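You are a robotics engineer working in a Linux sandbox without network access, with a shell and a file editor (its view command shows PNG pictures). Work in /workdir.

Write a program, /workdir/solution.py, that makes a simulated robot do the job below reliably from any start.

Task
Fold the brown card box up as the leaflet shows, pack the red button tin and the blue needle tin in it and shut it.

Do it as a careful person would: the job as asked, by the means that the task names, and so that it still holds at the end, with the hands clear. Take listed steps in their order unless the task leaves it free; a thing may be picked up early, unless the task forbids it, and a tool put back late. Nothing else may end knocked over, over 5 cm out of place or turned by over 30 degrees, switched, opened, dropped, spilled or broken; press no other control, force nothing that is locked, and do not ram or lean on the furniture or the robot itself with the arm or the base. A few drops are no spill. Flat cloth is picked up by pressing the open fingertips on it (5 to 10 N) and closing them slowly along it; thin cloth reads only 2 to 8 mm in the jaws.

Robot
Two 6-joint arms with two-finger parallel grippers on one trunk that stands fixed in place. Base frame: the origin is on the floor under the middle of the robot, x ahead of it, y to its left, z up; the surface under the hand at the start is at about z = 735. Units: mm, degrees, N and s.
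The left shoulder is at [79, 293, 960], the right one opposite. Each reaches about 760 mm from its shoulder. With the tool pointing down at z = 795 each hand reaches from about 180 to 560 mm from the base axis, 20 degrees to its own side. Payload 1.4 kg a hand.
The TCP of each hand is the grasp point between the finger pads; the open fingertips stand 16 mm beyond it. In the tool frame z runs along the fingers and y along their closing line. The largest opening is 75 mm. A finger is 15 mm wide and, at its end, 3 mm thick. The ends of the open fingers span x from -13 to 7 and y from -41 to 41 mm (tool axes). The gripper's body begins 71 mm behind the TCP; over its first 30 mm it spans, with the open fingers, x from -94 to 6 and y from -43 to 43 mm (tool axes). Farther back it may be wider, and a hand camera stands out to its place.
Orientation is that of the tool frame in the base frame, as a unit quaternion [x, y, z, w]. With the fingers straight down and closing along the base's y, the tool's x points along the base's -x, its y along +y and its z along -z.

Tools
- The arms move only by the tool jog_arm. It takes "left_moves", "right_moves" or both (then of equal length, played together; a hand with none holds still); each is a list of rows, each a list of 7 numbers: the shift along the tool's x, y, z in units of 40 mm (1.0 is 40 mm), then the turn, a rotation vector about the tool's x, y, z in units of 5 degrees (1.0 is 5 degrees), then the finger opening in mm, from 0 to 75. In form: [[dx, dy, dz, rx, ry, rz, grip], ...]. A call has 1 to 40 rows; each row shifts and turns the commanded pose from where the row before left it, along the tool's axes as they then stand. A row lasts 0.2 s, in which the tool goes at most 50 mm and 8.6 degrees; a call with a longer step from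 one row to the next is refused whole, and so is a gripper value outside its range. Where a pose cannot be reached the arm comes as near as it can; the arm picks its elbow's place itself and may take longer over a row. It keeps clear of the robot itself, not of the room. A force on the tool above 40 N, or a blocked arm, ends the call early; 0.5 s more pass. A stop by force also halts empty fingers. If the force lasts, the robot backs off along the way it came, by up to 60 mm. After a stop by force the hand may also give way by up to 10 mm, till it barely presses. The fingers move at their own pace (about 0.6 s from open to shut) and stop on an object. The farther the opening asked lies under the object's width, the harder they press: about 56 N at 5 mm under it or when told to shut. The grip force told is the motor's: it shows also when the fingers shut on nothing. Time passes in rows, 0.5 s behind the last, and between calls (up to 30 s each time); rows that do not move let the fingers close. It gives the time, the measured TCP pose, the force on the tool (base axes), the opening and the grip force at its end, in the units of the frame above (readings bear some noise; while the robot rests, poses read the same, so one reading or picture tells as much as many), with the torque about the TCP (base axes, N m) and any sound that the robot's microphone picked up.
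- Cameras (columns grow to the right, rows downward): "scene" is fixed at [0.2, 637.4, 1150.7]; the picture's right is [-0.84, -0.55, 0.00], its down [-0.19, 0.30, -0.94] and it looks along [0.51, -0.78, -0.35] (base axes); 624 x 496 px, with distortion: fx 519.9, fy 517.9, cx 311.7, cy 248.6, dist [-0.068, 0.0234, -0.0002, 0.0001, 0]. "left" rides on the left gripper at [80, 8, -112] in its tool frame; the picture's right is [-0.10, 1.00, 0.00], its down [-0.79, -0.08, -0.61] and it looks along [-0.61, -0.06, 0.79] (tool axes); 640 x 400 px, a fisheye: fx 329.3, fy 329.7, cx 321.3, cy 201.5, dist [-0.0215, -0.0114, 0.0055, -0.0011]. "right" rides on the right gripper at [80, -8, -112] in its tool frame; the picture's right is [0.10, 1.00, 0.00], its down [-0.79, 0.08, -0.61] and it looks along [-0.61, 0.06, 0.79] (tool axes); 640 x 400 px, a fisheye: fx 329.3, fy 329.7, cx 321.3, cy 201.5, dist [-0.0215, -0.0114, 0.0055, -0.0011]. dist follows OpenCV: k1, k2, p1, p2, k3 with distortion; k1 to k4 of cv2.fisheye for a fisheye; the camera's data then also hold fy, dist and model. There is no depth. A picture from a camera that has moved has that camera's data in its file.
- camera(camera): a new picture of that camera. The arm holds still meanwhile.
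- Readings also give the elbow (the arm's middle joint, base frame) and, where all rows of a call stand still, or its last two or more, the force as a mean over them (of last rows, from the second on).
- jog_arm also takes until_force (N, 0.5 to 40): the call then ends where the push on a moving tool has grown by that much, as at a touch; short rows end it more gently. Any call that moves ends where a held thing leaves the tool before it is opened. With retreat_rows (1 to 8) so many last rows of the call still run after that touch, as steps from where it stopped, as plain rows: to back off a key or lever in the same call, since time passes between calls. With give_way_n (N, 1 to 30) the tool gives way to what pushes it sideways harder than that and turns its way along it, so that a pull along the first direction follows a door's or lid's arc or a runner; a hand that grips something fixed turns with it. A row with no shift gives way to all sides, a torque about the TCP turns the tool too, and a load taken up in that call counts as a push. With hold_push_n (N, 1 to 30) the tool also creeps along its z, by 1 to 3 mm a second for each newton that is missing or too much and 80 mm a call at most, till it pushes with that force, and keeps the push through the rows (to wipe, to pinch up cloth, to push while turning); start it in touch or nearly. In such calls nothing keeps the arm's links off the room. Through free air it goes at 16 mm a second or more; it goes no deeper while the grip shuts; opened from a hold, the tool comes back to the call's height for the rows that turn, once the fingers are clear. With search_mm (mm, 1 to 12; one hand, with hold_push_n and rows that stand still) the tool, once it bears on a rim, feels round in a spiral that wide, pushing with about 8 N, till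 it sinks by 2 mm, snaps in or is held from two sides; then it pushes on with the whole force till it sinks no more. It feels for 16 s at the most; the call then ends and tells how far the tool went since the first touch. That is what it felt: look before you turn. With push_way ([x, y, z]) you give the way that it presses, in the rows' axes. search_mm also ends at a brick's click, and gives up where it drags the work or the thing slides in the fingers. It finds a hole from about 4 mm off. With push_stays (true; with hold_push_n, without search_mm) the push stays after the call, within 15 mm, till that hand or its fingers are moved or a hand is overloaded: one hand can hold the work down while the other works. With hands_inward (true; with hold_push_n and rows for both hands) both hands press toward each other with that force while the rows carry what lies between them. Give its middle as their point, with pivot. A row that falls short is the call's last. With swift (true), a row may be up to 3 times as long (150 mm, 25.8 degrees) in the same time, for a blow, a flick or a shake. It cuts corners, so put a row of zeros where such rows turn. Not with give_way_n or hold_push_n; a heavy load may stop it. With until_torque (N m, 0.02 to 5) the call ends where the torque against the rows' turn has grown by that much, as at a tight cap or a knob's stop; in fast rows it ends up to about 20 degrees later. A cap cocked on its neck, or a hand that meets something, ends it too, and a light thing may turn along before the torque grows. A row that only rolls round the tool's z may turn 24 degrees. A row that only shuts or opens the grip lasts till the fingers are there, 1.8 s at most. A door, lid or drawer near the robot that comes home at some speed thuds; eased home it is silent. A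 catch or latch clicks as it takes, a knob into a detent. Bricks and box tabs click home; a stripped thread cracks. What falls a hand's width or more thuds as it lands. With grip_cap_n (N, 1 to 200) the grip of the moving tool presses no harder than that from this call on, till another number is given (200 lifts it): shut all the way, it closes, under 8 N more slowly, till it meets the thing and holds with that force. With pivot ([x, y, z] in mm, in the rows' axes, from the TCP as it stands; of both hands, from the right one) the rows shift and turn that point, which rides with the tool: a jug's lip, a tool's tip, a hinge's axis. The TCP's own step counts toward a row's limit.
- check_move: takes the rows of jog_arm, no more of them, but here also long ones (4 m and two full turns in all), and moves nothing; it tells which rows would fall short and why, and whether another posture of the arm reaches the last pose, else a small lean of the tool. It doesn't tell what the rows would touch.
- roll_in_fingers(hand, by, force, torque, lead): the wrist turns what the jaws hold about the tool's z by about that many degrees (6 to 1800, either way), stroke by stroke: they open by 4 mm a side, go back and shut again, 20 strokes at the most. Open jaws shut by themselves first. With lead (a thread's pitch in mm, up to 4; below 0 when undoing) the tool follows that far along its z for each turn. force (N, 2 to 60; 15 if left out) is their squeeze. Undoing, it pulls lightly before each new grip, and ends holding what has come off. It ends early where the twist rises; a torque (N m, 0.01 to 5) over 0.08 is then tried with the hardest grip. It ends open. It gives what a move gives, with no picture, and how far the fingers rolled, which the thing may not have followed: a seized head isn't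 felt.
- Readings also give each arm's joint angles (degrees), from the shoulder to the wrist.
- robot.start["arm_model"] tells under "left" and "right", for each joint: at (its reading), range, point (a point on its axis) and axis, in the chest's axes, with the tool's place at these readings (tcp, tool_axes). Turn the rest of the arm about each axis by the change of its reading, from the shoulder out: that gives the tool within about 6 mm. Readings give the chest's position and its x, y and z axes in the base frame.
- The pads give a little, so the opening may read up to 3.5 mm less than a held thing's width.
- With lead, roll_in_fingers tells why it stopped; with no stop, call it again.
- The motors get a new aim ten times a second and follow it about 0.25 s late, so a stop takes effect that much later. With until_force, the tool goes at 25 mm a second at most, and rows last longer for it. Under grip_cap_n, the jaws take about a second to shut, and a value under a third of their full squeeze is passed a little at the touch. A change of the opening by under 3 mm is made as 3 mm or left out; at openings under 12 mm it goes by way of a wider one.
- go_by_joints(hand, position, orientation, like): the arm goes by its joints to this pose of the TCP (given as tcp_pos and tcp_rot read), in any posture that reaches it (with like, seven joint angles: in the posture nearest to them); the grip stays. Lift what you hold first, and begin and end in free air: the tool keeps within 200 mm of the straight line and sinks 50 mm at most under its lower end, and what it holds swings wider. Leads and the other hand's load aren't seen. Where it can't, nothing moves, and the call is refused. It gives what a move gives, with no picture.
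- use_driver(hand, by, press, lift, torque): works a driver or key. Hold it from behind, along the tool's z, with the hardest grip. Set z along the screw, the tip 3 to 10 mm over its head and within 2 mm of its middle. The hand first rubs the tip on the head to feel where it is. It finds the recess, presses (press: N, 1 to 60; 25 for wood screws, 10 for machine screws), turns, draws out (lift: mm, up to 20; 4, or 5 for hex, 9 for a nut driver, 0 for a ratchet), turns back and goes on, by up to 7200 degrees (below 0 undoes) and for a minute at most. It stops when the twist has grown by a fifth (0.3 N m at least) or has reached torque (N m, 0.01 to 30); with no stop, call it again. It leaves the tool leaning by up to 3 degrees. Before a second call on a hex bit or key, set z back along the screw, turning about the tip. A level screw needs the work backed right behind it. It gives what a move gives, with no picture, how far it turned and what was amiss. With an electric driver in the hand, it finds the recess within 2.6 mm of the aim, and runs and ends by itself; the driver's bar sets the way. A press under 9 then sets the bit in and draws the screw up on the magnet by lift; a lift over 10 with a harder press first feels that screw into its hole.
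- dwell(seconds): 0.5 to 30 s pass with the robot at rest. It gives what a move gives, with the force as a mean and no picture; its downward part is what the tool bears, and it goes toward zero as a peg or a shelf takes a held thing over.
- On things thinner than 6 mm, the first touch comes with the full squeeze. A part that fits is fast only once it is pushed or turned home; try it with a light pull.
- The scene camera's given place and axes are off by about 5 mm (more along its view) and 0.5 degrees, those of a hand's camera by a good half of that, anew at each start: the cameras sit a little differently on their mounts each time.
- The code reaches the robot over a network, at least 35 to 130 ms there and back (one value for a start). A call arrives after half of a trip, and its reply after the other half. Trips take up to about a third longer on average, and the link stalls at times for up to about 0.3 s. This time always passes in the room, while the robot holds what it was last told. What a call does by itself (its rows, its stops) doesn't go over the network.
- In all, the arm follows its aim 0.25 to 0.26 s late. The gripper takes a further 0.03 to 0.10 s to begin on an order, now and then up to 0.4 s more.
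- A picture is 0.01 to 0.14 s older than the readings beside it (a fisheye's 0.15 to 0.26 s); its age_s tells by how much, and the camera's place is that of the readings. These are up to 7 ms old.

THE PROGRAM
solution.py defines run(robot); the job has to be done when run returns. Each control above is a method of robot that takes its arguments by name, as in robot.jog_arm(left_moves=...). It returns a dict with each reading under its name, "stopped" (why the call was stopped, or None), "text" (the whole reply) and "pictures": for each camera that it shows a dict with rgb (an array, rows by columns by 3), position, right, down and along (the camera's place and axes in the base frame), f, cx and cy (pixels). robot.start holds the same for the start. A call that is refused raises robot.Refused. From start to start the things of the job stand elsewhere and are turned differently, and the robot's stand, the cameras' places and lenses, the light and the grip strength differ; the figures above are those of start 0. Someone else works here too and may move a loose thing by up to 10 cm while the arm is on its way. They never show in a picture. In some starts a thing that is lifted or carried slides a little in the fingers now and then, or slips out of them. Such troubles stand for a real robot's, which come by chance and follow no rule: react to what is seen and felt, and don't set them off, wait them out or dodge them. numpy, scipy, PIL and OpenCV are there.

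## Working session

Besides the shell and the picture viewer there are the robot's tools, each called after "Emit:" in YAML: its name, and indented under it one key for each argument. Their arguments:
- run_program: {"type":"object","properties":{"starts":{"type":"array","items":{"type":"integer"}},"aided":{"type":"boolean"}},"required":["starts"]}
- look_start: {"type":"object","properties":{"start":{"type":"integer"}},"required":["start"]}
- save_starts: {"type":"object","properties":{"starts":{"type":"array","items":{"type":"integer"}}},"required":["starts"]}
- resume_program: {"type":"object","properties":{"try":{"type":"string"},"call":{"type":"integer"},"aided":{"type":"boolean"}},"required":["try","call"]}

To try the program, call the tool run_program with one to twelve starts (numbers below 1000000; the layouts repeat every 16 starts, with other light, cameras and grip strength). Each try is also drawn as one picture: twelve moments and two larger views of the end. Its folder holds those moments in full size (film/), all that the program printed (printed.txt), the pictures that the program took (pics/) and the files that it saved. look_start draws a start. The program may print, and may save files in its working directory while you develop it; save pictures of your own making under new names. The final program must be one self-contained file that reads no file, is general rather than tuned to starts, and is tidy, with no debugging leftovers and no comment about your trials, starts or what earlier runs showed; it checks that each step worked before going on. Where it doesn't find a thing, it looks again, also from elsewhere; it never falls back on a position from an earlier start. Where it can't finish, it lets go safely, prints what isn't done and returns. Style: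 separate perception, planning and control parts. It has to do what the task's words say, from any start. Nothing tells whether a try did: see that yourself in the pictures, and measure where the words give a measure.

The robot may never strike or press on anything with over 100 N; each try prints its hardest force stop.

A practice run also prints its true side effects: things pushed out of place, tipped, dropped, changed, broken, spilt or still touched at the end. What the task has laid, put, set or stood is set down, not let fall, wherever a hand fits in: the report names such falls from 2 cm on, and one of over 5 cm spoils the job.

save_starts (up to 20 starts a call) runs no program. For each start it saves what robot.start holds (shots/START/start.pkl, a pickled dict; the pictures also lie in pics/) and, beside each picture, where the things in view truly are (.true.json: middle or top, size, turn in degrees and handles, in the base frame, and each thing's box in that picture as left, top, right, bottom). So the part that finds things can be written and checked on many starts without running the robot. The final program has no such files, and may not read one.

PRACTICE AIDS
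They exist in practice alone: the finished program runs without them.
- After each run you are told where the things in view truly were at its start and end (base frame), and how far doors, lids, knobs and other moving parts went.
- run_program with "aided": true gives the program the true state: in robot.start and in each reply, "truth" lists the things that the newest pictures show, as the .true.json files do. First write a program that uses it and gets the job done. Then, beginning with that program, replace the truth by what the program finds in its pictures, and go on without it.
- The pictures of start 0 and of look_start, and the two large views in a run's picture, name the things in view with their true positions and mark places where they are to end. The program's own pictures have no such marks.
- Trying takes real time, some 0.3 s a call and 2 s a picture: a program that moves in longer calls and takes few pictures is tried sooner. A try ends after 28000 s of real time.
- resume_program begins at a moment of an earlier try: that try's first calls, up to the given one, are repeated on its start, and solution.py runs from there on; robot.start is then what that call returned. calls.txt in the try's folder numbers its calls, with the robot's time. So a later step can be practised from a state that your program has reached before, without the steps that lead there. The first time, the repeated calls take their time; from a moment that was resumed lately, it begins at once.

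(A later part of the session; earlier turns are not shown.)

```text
truly, at the start (base frame, mm): brown card box middle [445.0, 45.0, 736.0], turned -96.0 degrees; red button tin middle [393.0, 287.0, 744.0], turned -103.0 degrees; brown card box inside top [447.0, 45.0, 738.0], turned -96.0 degrees; blue needle tin middle [432.0, -208.0, 744.0], turned -80.0 degrees; brown card box left front ear middle [354.0, 157.0, 736.0], turned to -0.0 degrees (shut 90.0, open 0.0); brown card box left side middle [456.0, 146.0, 736.0], turned to -0.0 degrees (shut 90.0, open 0.0); brown card box front wall middle [344.0, 57.0, 736.0], turned to -0.0 degrees (shut 90.0, open 0.0); brown card box wall top middle [317.0, 60.0, 736.0], turned to -0.0 degrees (shut 90.0, open 0.0); brown card box inner wall middle [289.0, 63.0, 736.0], turned to 0.0 degrees (shut 90.0, open 0.0); brown card box left back ear middle [556.0, 134.0, 736.0], turned to 0.0 degrees (shut 90.0, open 0.0); brown card box right front ear middle [332.0, -44.0, 736.0], turned to -0.0 degrees (shut 90.0, open 0.0); brown card box back wall middle [546.0, 34.0, 736.0], turned to -0.0 degrees (shut 90.0, open 0.0); brown card box right side middle [434.0, -55.0, 736.0], turned to -0.0 degrees (shut 90.0, open 0.0); brown card box right back ear middle [534.0, -66.0, 736.0], turned to 0.0 degrees (shut 90.0, open 0.0); brown card box left lid wing middle [654.0, 113.0, 736.0], turned to 0.0 degrees (shut 90.0, open 0.0); brown card box lid middle [641.0, 23.0, 736.0], turned to 0.0 degrees (shut 90.0, open 0.0)
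truly, at the end (base frame, mm): brown card box middle [412.0, 48.0, 736.0], turned -159.0 degrees; brown card box wall top middle [385.0, 117.0, 786.0], turned to 88.6 degrees (shut 90.0, open 0.0); brown card box lid flap middle [388.0, 109.0, 765.0], turned to 87.0 degrees (shut 90.0, open 0.0); brown card box front wall middle [384.0, 120.0, 761.0], turned to 89.4 degrees (shut 90.0, open 0.0); brown card box inner wall middle [386.0, 113.0, 761.0], turned to 90.6 degrees (shut 90.0, open 0.0); brown card box lid middle [414.0, 42.0, 785.0], turned to 92.7 degrees (shut 90.0, open 0.0); brown card box right back ear middle [392.0, -38.0, 761.0], turned to 89.6 degrees (shut 90.0, open 0.0); brown card box right lid wing middle [345.0, 18.0, 767.0], turned to 88.5 degrees (shut 90.0, open 0.0); brown card box right side middle [340.0, 20.0, 761.0], turned to 89.5 degrees (shut 90.0, open 0.0); brown card box back wall middle [440.0, -24.0, 761.0], turned to 87.5 degrees (shut 90.0, open 0.0); brown card box left side middle [483.0, 76.0, 761.0], turned to 90.3 degrees (shut 90.0, open 0.0)
truly, parts that move: brown card box left front ear turns from 90 (shut) to 0 (open) degrees: -0 at the start, -74.6 to 145.4 on the way, 89.6 at the end; brown card box left side turns from 90 (shut) to 0 (open) degrees: -0 at the start, -0 to 159.6 on the way, 90.3 at the end; brown card box front wall turns from 90 (shut) to 0 (open) degrees: -0 at the start, -0 to 90.5 on the way, 89.4 at the end; brown card box wall top turns from 90 (shut) to 0 (open) degrees: -0 at the start, -0.1 to 93.4 on the way, 88.6 at the end; brown card box inner wall turns from 90 (shut) to 0 (open) degrees: 0 at the start, -1 to 101 on the way, 90.6 at the end; brown card box left back ear turns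 from 90 (shut) to 0 (open) degrees: 0 at the start, -74.6 to 166.1 on the way, 89.5 at the end; brown card box right front ear turns from 90 (shut) to 0 (open) degrees: -0 at the start, -71.8 to 145.3 on the way, 89.6 at the end; brown card box back wall turns from 90 (shut) to 0 (open) degrees: -0 at the start, -0.3 to 90.7 on the way, 87.5 at the end
putting the red tin aside: the red tin is not where it was
The box is folded up, packed and shut.

start 94: the program ran to its end; ended at 966 s after 619 calls; force stops 0; side effects: none; picture: runs/084_start94/film.png
truly, at the start (base frame, mm): brown card box middle [400.0, -67.0, 736.0], turned -121.0 degrees; red button tin middle [341.0, 190.0, 744.0], turned -90.0 degrees; brown card box inside top [401.0, -68.0, 738.0], turned -121.0 degrees; blue needle tin middle [346.0, -268.0, 744.0], turned -83.0 degrees; brown card box left front ear middle [364.0, 72.0, 736.0], turned to -0.0 degrees (shut 90.0, open 0.0); brown card box wall top middle [289.0, -1.0, 736.0], turned to -0.0 degrees (shut 90.0, open 0.0); brown card box inner wall middle [266.0, 13.0, 736.0], turned to 0.0 degrees (shut 90.0, open 0.0); brown card box front wall middle [313.0, -15.0, 736.0], turned to -0.0 degrees (shut 90.0, open 0.0); brown card box left side middle [452.0, 19.0, 736.0], turned to -0.0 degrees (shut 90.0, open 0.0); brown card box right side middle [348.0, -154.0, 736.0], turned to -0.0 degrees (shut 90.0, open 0.0); brown card box right back ear middle [434.0, -206.0, 736.0], turned to 0.0 degrees (shut 90.0, open 0.0); brown card box right front ear middle [260.0, -101.0, 736.0], turned to -0.0 degrees (shut 90.0, open 0.0); brown card box back wall middle [487.0, -120.0, 736.0], turned to -0.0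 degrees (shut 90.0, open 0.0); brown card box left back ear middle [538.0, -33.0, 736.0], turned to 0.0 degrees (shut 90.0, open 0.0); brown card box right lid wing middle [525.0, -248.0, 736.0], turned to 0.0 degrees (shut 90.0, open 0.0); brown card box lid middle [569.0, -169.0, 736.0], turned to 0.0 degrees (shut 90.0, open 0.0)
truly, at the end (base frame, mm): brown card box middle [413.0, 35.0, 736.0], turned -161.0 degrees; brown card box wall top middle [390.0, 105.0, 786.0], turned to 87.9 degrees (shut 90.0, open 0.0); brown card box front wall middle [389.0, 108.0, 761.0], turned to 89.4 degrees (shut 90.0, open 0.0); brown card box inner wall middle [391.0, 101.0, 762.0], turned to 91.3 degrees (shut 90.0, open 0.0); brown card box lid flap middle [392.0, 97.0, 762.0], turned to 86.0 degrees (shut 90.0, open 0.0); brown card box right back ear middle [390.0, -50.0, 761.0], turned to 89.9 degrees (shut 90.0, open 0.0); brown card box lid middle [416.0, 28.0, 784.0], turned to 93.7 degrees (shut 90.0, open 0.0); brown card box right lid wing middle [346.0, 8.0, 765.0], turned to 89.3 degrees (shut 90.0, open 0.0); brown card box back wall middle [438.0, -39.0, 761.0], turned to 87.5 degrees (shut 90.0, open 0.0); brown card box right side middle [341.0, 11.0, 761.0], turned to 90.0 degrees (shut 90.0, open 0.0); brown card box left side middle [486.0, 59.0, 761.0], turned to 90.0 degrees (shut 90.0, open 0.0); small orange t-shirt middle [551.0, 518.0, 766.0], its own corners (two of the hem, then the upper outer ends) [[519.0, 507.0, 744.0], [545.0, 500.0, 736.0], [609.0, 432.0, 736.0], [524.0, 618.0, 737.0]], the middle of its top edge [595.0, 535.0, 737.0], 21% lying open
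truly, parts that move: brown card box left front ear turns from 90 (shut) to 0 (open) degrees: -0 at the start, -69.6 to 146 on the way, 89.6 at the end; brown card box wall top turns from 90 (shut) to 0 (open) degrees: -0 at the start, -1.1 to 88 on the way, 87.9 at the end; brown card box inner wall turns from 90 (shut) to 0 (open) degrees: 0 at the start, -0.8 to 111 on the way, 91.3 at the end; brown card box front wall turns from 90 (shut) to 0 (open) degrees: -0 at the start, -0 to 90.6 on the way, 89.4 at the end; brown card box left side turns from 90 (shut) to 0 (open) degrees: -0 at the start, -0 to 158.1 on the way, 90 at the end; brown card box right side turns from 90 (shut) to 0 (open) degrees: -0 at the start, -0 to 160.3 on the way, 90 at the end; brown card box right back ear turns from 90 (shut) to 0 (open) degrees: 0 at the start, -76.8 to 164.8 on the way, 89.9 at the end; brown card box right front ear turns from 90 (shut) to 0 (open) degrees: -0 at the start, -76.8 to 148.6 on the way, 89.6 at the end
The box is folded up, packed and shut.
```

```bash
cd /workdir; python3 - <<'E'
import glob,cv2,numpy as np
T=[]
for s in range(85,95):
    d=f'runs/084_start{s}/pics/'
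    sc=sorted(glob.glob(d+'*_scene.png'))[-1]; n=int(sc.split('/')[-1].split('_')[0])
    prev=[p for p in sorted(glob.glob(d+'*_left.png')) if int(p.split('/')[-1].split('_')[0])<n][-1]
    last=sorted(glob.glob(d+'*_left.png'))[-1]
    a,b=[cv2.resize(cv2.imread(p),(400,250)) for p in (prev,last)]
    cv2.putText(a,str(s),(5,25),0,.9,(0,255,255),2)
    T.append(np.hstack([a,b]))
cv2.imwrite('v/m084.png',np.vstack([np.hstack(T[i:i+2]) for i in range(0,10,2)]))
E
```

```text
(no output)
```

View /workdir/v/m084.png

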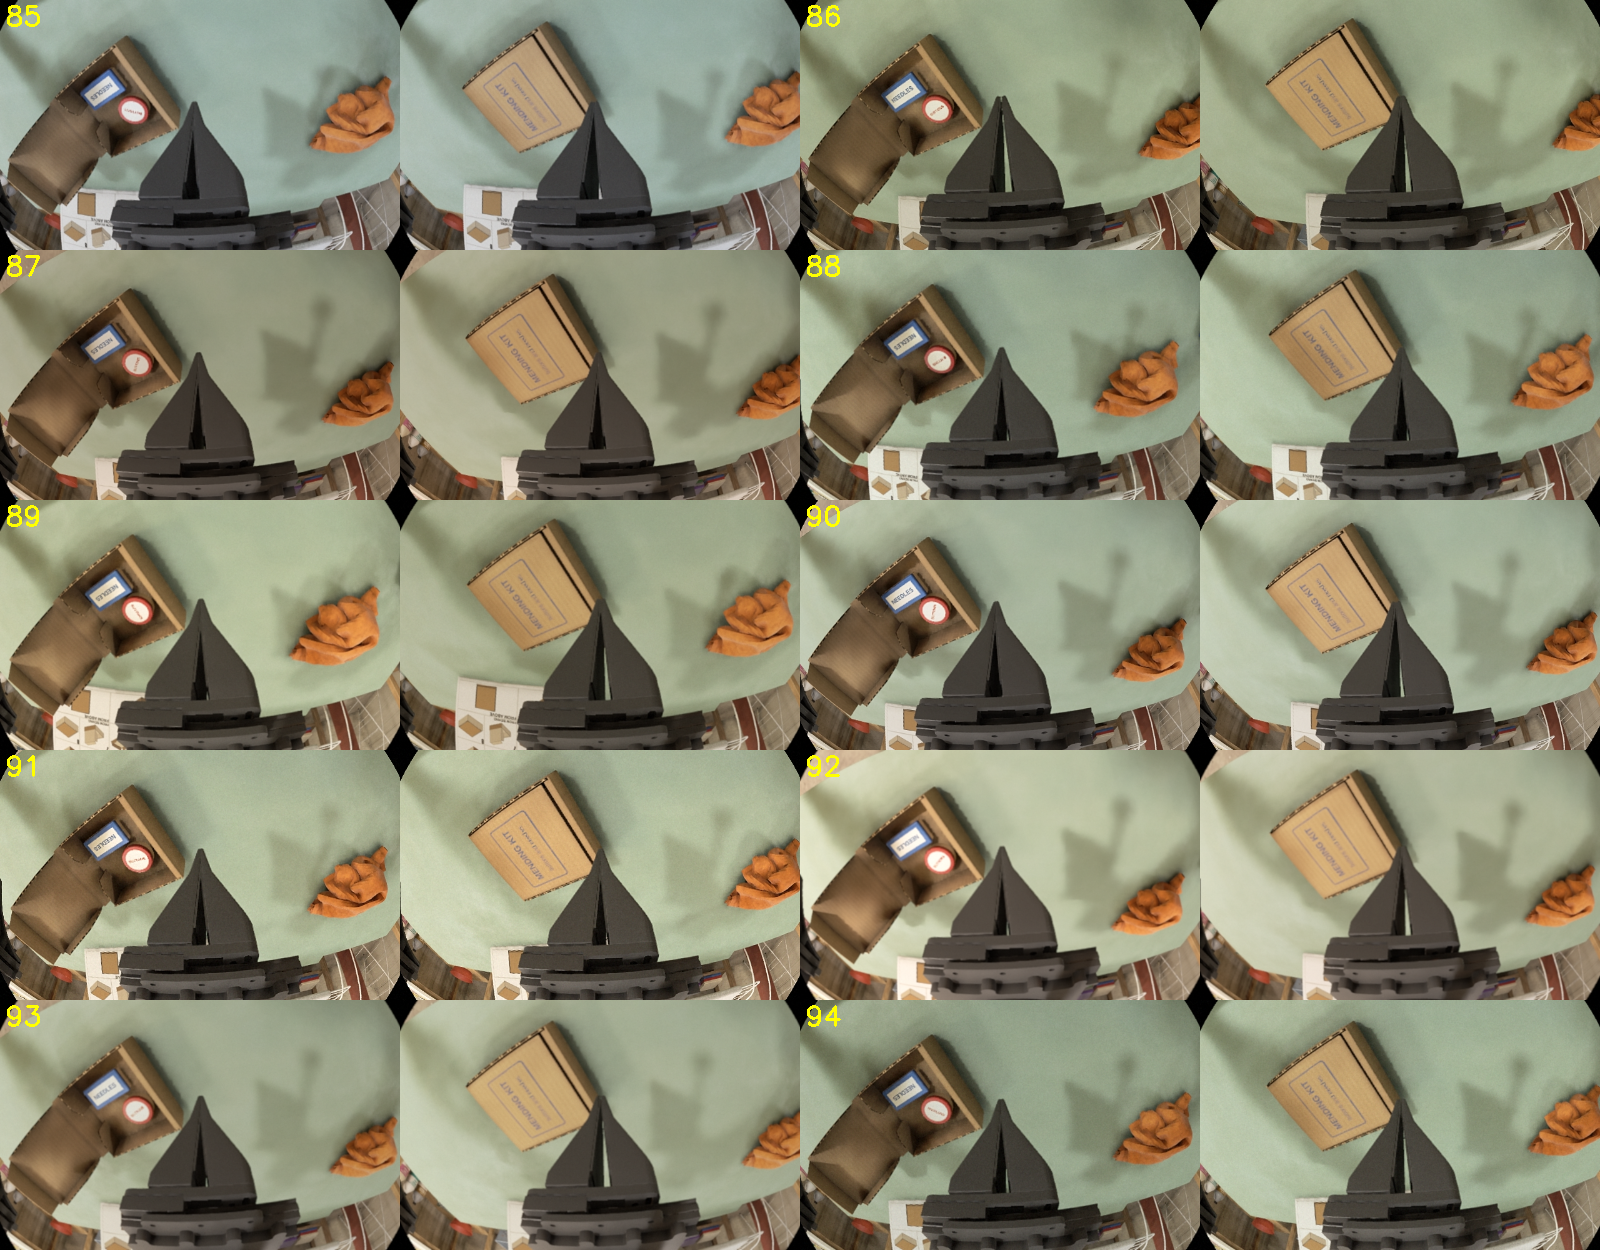

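View /workdir/runs/084_start89/film.png

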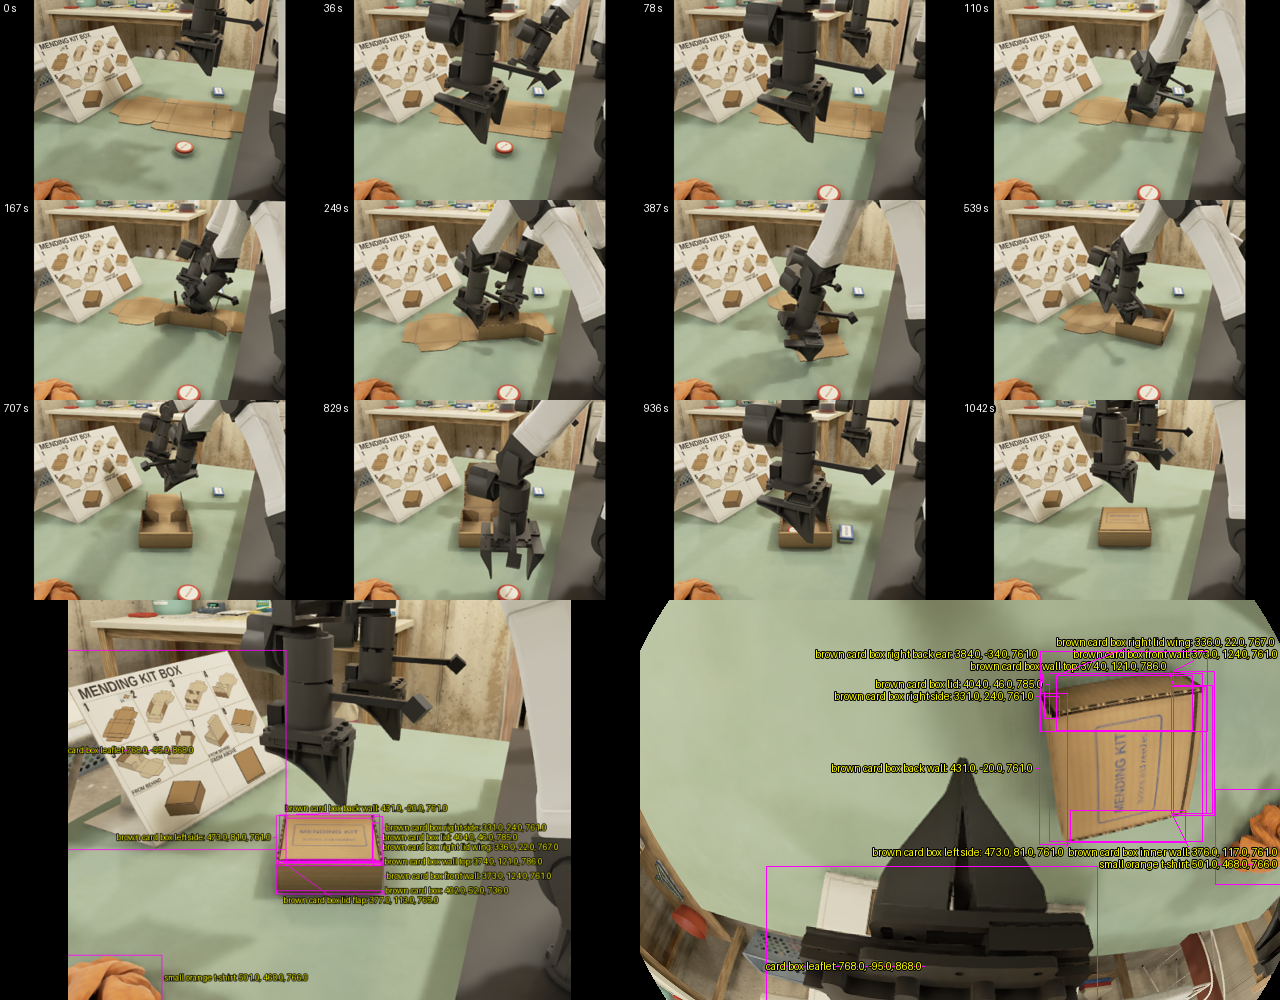

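```bash
cd /workdir; for s in 89 90 92; do echo == $s; n=$(grep -m1 go_by runs/084_start$s/calls.txt | cut -d' ' -f1); awk -v n=$n '$1>n-24&&$1<n+2{printf "%s:%s:%s ",$1,$2,substr($4,1,3)}' runs/084_start$s/calls.txt; echo; grep go_by runs/084_start$s/calls.txt | tr '\n' ' '; done; grep -h "out of reach\|left the tool" runs/06[1-9]*/out.txt runs/07*/out.txt runs/08*/out.txt | grep -v '!!' | cut -c1-110 | sort | uniq -c; grep -n "def grasp_step" -A8 dev/e_plan.py; grep -n "def haul_steps" -A14 dev/e_plan.py; grep -n "def room_to_furniture" -A14 dev/e_plan.py
```

```text
== 89
533:858.4:cam 534:858.4:cam 535:858.5:cam 536:859.0:che 537:859.1:che 538:860.1:jog 539:863.9:jog 540:865.1:jog 541:865.1:cam 542:865.3:che 543:866.2:jog 544:868.4:jog 545:869.8:jog 546:872.1:jog 547:874.9:jog 548:878.9:jog 549:881.2:jog 550:881.3:che 551:882.6:jog 552:883.4:jog 553:883.5:che 554:885.2:jog 555:886.6:jog 556:887.4:go_ 557:888.1:go_ 
556 887.4 s go_by_joints 557 888.1 s go_by_joints 590 923.7 s go_by_joints 591 924.5 s go_by_joints == 90
49:73.9:jog 50:74.0:cam 51:74.1:cam 52:74.2:cam 53:74.9:che 54:75.0:che 55:76.0:jog 56:78.1:jog 57:79.3:jog 58:79.4:cam 59:79.5:che 60:80.5:jog 61:82.6:jog 62:84.0:jog 63:86.4:jog 64:89.3:jog 65:91.8:jog 66:91.9:che 67:93.2:jog 68:94.0:jog 69:94.0:che 70:96.0:jog 71:97.0:jog 72:97.7:go_ 73:98.5:go_ 
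72 97.7 s go_by_joints 73 98.5 s go_by_joints == 92
298:472.8:che 299:475.2:che 300:475.4:che 301:476.4:jog 302:480.3:jog 303:482.0:jog 304:482.1:cam 305:482.3:cam 306:484.8:jog 307:488.9:jog 308:492.3:jog 309:495.4:jog 310:497.4:jog 311:499.2:jog 312:501.1:jog 313:502.9:jog 314:503.8:jog 315:503.9:che 316:505.7:jog 317:506.9:jog 318:507.1:che 319:509.1:jog 320:510.7:jog 321:511.5:go_ 322:512.4:go_ 
321 511.5 s go_by_joints 322 512.4 s go_by_joints       1 packing the blue tin: a move fell short (out of reach)
      6 packing the blue tin: the blue tin is out of reach
      1 packing the red tin: a move fell short (stopped in row 4 (left hand): the held thing left the tool; the comman
      1 packing the red tin: a move fell short (stopped in row 5 (left hand): the held thing left the tool; the comman
      1 packing the red tin: a move fell short (stopped in row 9 (left hand): the held thing left the tool; the comman
      1 putting the blue tin aside: a move fell short (stopped in row 16 (right hand): the held thing left the tool; t
470:def grasp_step(place, heading, opening, tilt, sway=0.0):
471-    """The jaws stand across a tin that lies at a pose; they sway along their closing line."""
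472-    axes, pad = turn(heading * EZ) @ turn(sway * EX) @ aim(0, tilt), vec(0, 0, 10)
473-    return Step(place @ pose(12 * EZ - axes @ pad, axes), opening)
474-
475-
476-def haul_steps(hand, first, last, detour):
477-    """A level way from one step to another (base frame) that bulges by a detour."""
478-    def levelled(step):
476:def haul_steps(hand, first, last, detour):
477-    """A level way from one step to another (base frame) that bulges by a detour."""
478-    def levelled(step):
479-        up = step.tool[:3, :3] @ first.tool[2, :3]
480-        return step.within(pose(step.tip, turn(np.degrees(np.cross(up, EZ)))) @ pose(-step.tip))
481-
482-    steps = [levelled(step) for step in by_joints(hand, first, last)]
483-    bulges = np.sqrt(np.abs(sin(np.linspace(0, 180, len(steps) + 1)[1:])))
484-    return [step.but(bulge * detour + (last.tip[2] - step.tip[2]) * EZ) for step, bulge in zip(steps, bulges)]
485-
486-
487-def room_to_tin(points, name, place):
488-    """How far the nearest of some points is from a tin, seen from above."""
489-    hull = cv2.convexHull(apply(place, TINS[name].solid)[:, :2].astype(np.float32))
490-    return min(-cv2.pointPolygonTest(hull, (float(x), float(y)), True) for x, y, _ in points)
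142:def room_to_furniture(balls, table):
143-    """Distance of the balls from the robot's stand, the table top and whatever stands far out on it."""
144-    x, _, z, radius = balls.T
145-    stand = np.hypot(np.maximum(x - STAND_FRONT, 0), np.maximum(z - STAND_TOP, 0))
146-    things = np.where(x > 450, np.maximum(table.room(balls), z - table.height - 200), np.inf)
147-    return min((np.minimum(stand, things) - radius).min(), (z - radius)[FINGER_BALLS:].min() - table.height)
148-
149-
150-def room_to_card(balls, box, folds):
151-    """Distance of the balls from the panels that stand off the table."""
152-    room = np.inf
153-    for name, frame in panel_frames(folds).items():
154-        if frame[2, 2] < 0.95:
155-            outline = PANELS[name].outline
156-            local = apply(inverse(box @ frame), balls[:, :3])
```

```bash
cd /workdir; cp solution.py final_084.py; cmp final_084.py runs/084_start89/solution.py && echo same; cat > solution.py <<'E'
def run(robot):
    print("\n".join(l for l in robot.start["text"].splitlines() if not l.startswith(("chest", "left_elbow", "right_elbow"))))
E
```

```text
same
```

Emit:
resume_program:
  try: "084_start89"
  call: 548

```text
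start 89: the program ran to its end; ended at 879 s after 0 calls; force stops 0; side effects: kit needles is still touched; picture: runs/085_start89/film.png
truly, at the start (base frame, mm): brown card box middle [343.0, -89.0, 736.0], turned -82.0 degrees; red button tin middle [312.0, 124.0, 744.0], turned -109.0 degrees; brown card box inside top [344.0, -89.0, 738.0], turned -82.0 degrees; blue needle tin middle [298.0, -319.0, 744.0], turned -74.0 degrees; brown card box left front ear middle [227.0, -3.0, 736.0], turned to -0.0 degrees (shut 90.0, open 0.0); brown card box left side middle [329.0, 11.0, 736.0], turned to -0.0 degrees (shut 90.0, open 0.0); brown card box right front ear middle [255.0, -203.0, 736.0], turned to -0.0 degrees (shut 90.0, open 0.0); brown card box right side middle [356.0, -189.0, 736.0], turned to -0.0 degrees (shut 90.0, open 0.0); brown card box front wall middle [242.0, -103.0, 736.0], turned to -0.0 degrees (shut 90.0, open 0.0); brown card box left back ear middle [428.0, 25.0, 736.0], turned to 0.0 degrees (shut 90.0, open 0.0); brown card box wall top middle [215.0, -107.0, 736.0], turned to -0.0 degrees (shut 90.0, open 0.0); brown card box inner wall middle [187.0, -110.0, 736.0], turned to 0.0 degrees (shut 90.0, open 0.0); brown card box right back ear middle [456.0, -175.0, 736.0], turned to 0.0 degrees (shut 90.0, open 0.0); brown card box back wall middle [443.0, -75.0, 736.0], turned to -0.0 degrees (shut 90.0, open 0.0); brown card box left lid wing middle [529.0, 28.0, 736.0], turned to 0.0 degrees (shut 90.0, open 0.0); brown card box lid middle [538.0, -62.0, 736.0], turned to 0.0 degrees (shut 90.0, open 0.0)
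truly, at the end (base frame, mm): brown card box middle [398.0, 58.0, 736.0], turned -157.0 degrees; red button tin middle [420.0, 82.0, 747.0], turned 18.0 degrees; brown card box inside top [399.0, 57.0, 738.0], turned -157.0 degrees; blue needle tin middle [271.0, 17.0, 770.0], turned -67.0 degrees; brown card box right side middle [328.0, 29.0, 761.0], turned to 90.1 degrees (shut 90.0, open 0.0); brown card box right front ear middle [326.0, 108.0, 761.0], turned to 89.6 degrees (shut 90.0, open 0.0); brown card box right back ear middle [380.0, -26.0, 761.0], turned to 95.6 degrees (shut 90.0, open 0.0); brown card box wall top middle [370.0, 126.0, 786.0], turned to 88.5 degrees (shut 90.0, open 0.0); brown card box inner wall middle [371.0, 122.0, 761.0], turned to 90.7 degrees (shut 90.0, open 0.0); brown card box front wall middle [368.0, 129.0, 761.0], turned to 89.4 degrees (shut 90.0, open 0.0); brown card box back wall middle [435.0, -29.0, 753.0], turned to 41.8 degrees (shut 90.0, open 0.0); brown card box left front ear middle [413.0, 144.0, 761.0], turned to 89.6 degrees (shut 90.0, open 0.0); brown card box left back ear middle [470.0, 13.0, 761.0], turned to 96.7 degrees (shut 90.0, open 0.0); brown card box left side middle [469.0, 88.0, 761.0], turned to 90.2 degrees (shut 90.0, open 0.0); brown card box lid middle [460.0, -90.0, 823.0], turned to 6.4 degrees (shut 90.0, open 0.0); brown card box left lid wing middle [520.0, -52.0, 837.0], turned to 96.4 degrees (shut 90.0, open 0.0)
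truly, parts that move: brown card box left front ear turns from 90 (shut) to 0 (open) degrees: -0 at the start, -77.3 to 146.4 on the way, 89.6 at the end; brown card box left side turns from 90 (shut) to 0 (open) degrees: -0 at the start, -0 to 160.5 on the way, 90.2 at the end; brown card box right front ear turns from 90 (shut) to 0 (open) degrees: -0 at the start, -77.3 to 148 on the way, 89.6 at the end; brown card box right side turns from 90 (shut) to 0 (open) degrees: -0 at the start, -0 to 160.5 on the way, 90.1 at the end; brown card box front wall turns from 90 (shut) to 0 (open) degrees: -0 at the start, -0 to 90.6 on the way, 89.4 at the end; brown card box left back ear turns from 90 (shut) to 0 (open) degrees: 0 at the start, -77.3 to 165.1 on the way, 96.7 at the end; brown card box wall top turns from 90 (shut) to 0 (open) degrees: -0 at the start, -1.6 to 96.5 on the way, 88.5 at the end; brown card box inner wall turns from 90 (shut) to 0 (open) degrees: 0 at the start, -1.4 to 110.2 on the way, 90.7 at the end
clock: 878.9
left_tcp_pos: [278.8, 299.1, 935.8]
left_tcp_rot: [-0.009, 1.0, -0.025, 0.005]
left_force: [-1.5, -0.9, -1.1]
left_torque: [0.02, 0.02, -0.01]
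left_gripper_width: 74.9
left_finger_force: 0.0
left_joint angles: [-1.8, -1.6, 0.0, 116.3, 64.8, 87.2, -0.8]
right_tcp_pos: [269.5, 11.8, 785.0]
right_tcp_rot: [0.543, 0.839, -0.029, 0.025]
right_force: [-1.7, -3.9, 0.9]
right_torque: [-0.01, 0.03, 0.05]
right_gripper_width: 43.4
right_finger_force: 21.9
right_joint angles: [51.5, 33.5, 0.0, 107.4, 42.1, 93.1, 117.5]
right hand out of reach, approached as far as the arm can: row 17 (row 17: joint 6 at its end (1 is at the shoulder); short by 8.0 mm and 0.0 degrees)
right joints allow a turn about the tool's z of: [0.0, -240.0]
```

Emit:
resume_program:
  try: "084_start92"
  call: 313

```text
start 92: the program ran to its end; ended at 503 s after 0 calls; force stops 0; side effects: kit box is still touched; kit box front is still touched; kit box inner is still touched; picture: runs/086_start92/film.png
truly, at the start (base frame, mm): brown card box middle [427.0, 3.0, 736.0], turned -53.0 degrees; red button tin middle [410.0, 261.0, 744.0], turned -70.0 degrees; brown card box inside top [429.0, 4.0, 738.0], turned -53.0 degrees; blue needle tin middle [398.0, -247.0, 744.0], turned -104.0 degrees; brown card box right front ear middle [407.0, -139.0, 736.0], turned to -0.0 degrees (shut 90.0, open 0.0); brown card box left side middle [366.0, 84.0, 736.0], turned to -0.0 degrees (shut 90.0, open 0.0); brown card box inner wall middle [302.0, -92.0, 736.0], turned to 0.0 degrees (shut 90.0, open 0.0); brown card box wall top middle [324.0, -75.0, 736.0], turned to -0.0 degrees (shut 90.0, open 0.0); brown card box left front ear middle [285.0, 22.0, 736.0], turned to -0.0 degrees (shut 90.0, open 0.0); brown card box front wall middle [347.0, -58.0, 736.0], turned to -0.0 degrees (shut 90.0, open 0.0);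 brown card box left back ear middle [446.0, 145.0, 736.0], turned to 0.0 degrees (shut 90.0, open 0.0); brown card box right side middle [488.0, -77.0, 736.0], turned to -0.0 degrees (shut 90.0, open 0.0); brown card box back wall middle [508.0, 64.0, 736.0], turned to -0.0 degrees (shut 90.0, open 0.0); brown card box left lid wing middle [532.0, 197.0, 736.0], turned to 0.0 degrees (shut 90.0, open 0.0); brown card box right back ear middle [568.0, -16.0, 736.0], turned to 0.0 degrees (shut 90.0, open 0.0); brown card box lid middle [584.0, 122.0, 736.0], turned to 0.0 degrees (shut 90.0, open 0.0)
truly, at the end (base frame, mm): brown card box middle [425.0, 8.0, 737.0], turned -145.0 degrees; red button tin middle [442.0, 317.0, 744.0], turned -69.0 degrees; blue needle tin middle [370.0, -303.0, 744.0], turned -98.0 degrees; brown card box left front ear middle [422.0, 95.0, 762.0], turned to 90.0 degrees (shut 90.0, open 0.0); brown card box inner wall middle [385.0, 65.0, 763.0], turned to 98.2 degrees (shut 90.0, open 0.0); brown card box front wall middle [382.0, 70.0, 762.0], turned to 90.6 degrees (shut 90.0, open 0.0); brown card box wall top middle [384.0, 67.0, 787.0], turned to 82.4 degrees (shut 90.0, open 0.0); brown card box right back ear middle [430.0, -88.0, 761.0], turned to 72.9 degrees (shut 90.0, open 0.0); brown card box back wall middle [483.0, -76.0, 736.0], turned to 0.3 degrees (shut 90.0, open 0.0); brown card box left back ear middle [512.0, -30.0, 761.0], turned to 75.3 degrees (shut 90.0, open 0.0); brown card box left side middle [488.0, 51.0, 762.0], turned to 90.2 degrees (shut 90.0, open 0.0); brown card box right side middle [362.0, -36.0, 762.0], turned to 90.1 degrees (shut 90.0, open 0.0); brown card box right front ear middle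 [345.0, 41.0, 762.0], turned to 90.0 degrees (shut 90.0, open 0.0); brown card box lid middle [537.0, -154.0, 737.0], turned to -0.0 degrees (shut 90.0, open 0.0); brown card box right lid wing middle [464.0, -209.0, 737.0], turned to 0.1 degrees (shut 90.0, open 0.0); brown card box left lid wing middle [614.0, -105.0, 737.0], turned to 0.1 degrees (shut 90.0, open 0.0)
truly, parts that move: brown card box right front ear turns from 90 (shut) to 0 (open) degrees: -0 at the start, -64.2 to 147.5 on the way, 90 at the end; brown card box left side turns from 90 (shut) to 0 (open) degrees: -0 at the start, -0 to 160.5 on the way, 90.2 at the end; brown card box inner wall turns from 90 (shut) to 0 (open) degrees: 0 at the start, 0 to 110.9 on the way, 98.2 at the end; brown card box wall top turns from 90 (shut) to 0 (open) degrees: -0 at the start, -0 to 96.9 on the way, 82.4 at the end; brown card box left front ear turns from 90 (shut) to 0 (open) degrees: -0 at the start, -77.5 to 145.7 on the way, 90 at the end; brown card box front wall turns from 90 (shut) to 0 (open) degrees: -0 at the start, -0 to 90.6 on the way, 90.6 at the end; brown card box left back ear turns from 90 (shut) to 0 (open) degrees: 0 at the start, -77.5 to 130.1 on the way, 75.3 at the end; brown card box right side turns from 90 (shut) to 0 (open) degrees: -0 at the start, -0 to 156.5 on the way, 90.1 at the end
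clock: 502.9
left_tcp_pos: [419.2, 95.4, 764.4]
left_tcp_rot: [-0.287, 0.945, 0.135, 0.08]
left_force: [-8.0, 9.5, 14.5]
left_mean force: [-8.54, 10.0, 15.38]
left_torque: [-2.06, -1.36, -0.18]
left_gripper_width: 12.2
left_finger_force: 60.2
left_joint angles: [31.2, 52.6, 0.0, 78.1, 54.9, 107.1, 65.7]
right_tcp_pos: [443.3, -39.9, 745.6]
right_tcp_rot: [-0.572, 0.735, 0.253, 0.262]
right_force: [-1.7, -0.2, 17.5]
right_mean force: [-2.25, 0.06, 18.33]
right_torque: [0.2, -0.13, 0.06]
right_gripper_width: 0.0
right_finger_force: 11.3
right_joint angles: [25.5, 45.6, 0.0, 104.2, 3.2, 55.6, -41.7]
left joints allow a turn about the tool's z of: [70.0, -50.0]
heard: click, click
```

```bash
cd /workdir; cp final_084.py solution.py
```

```text
(no output)
```

```bash
cd /workdir; cmp solution.py runs/084_start85/solution.py && echo final-in-place
```

```text
final-in-place
```

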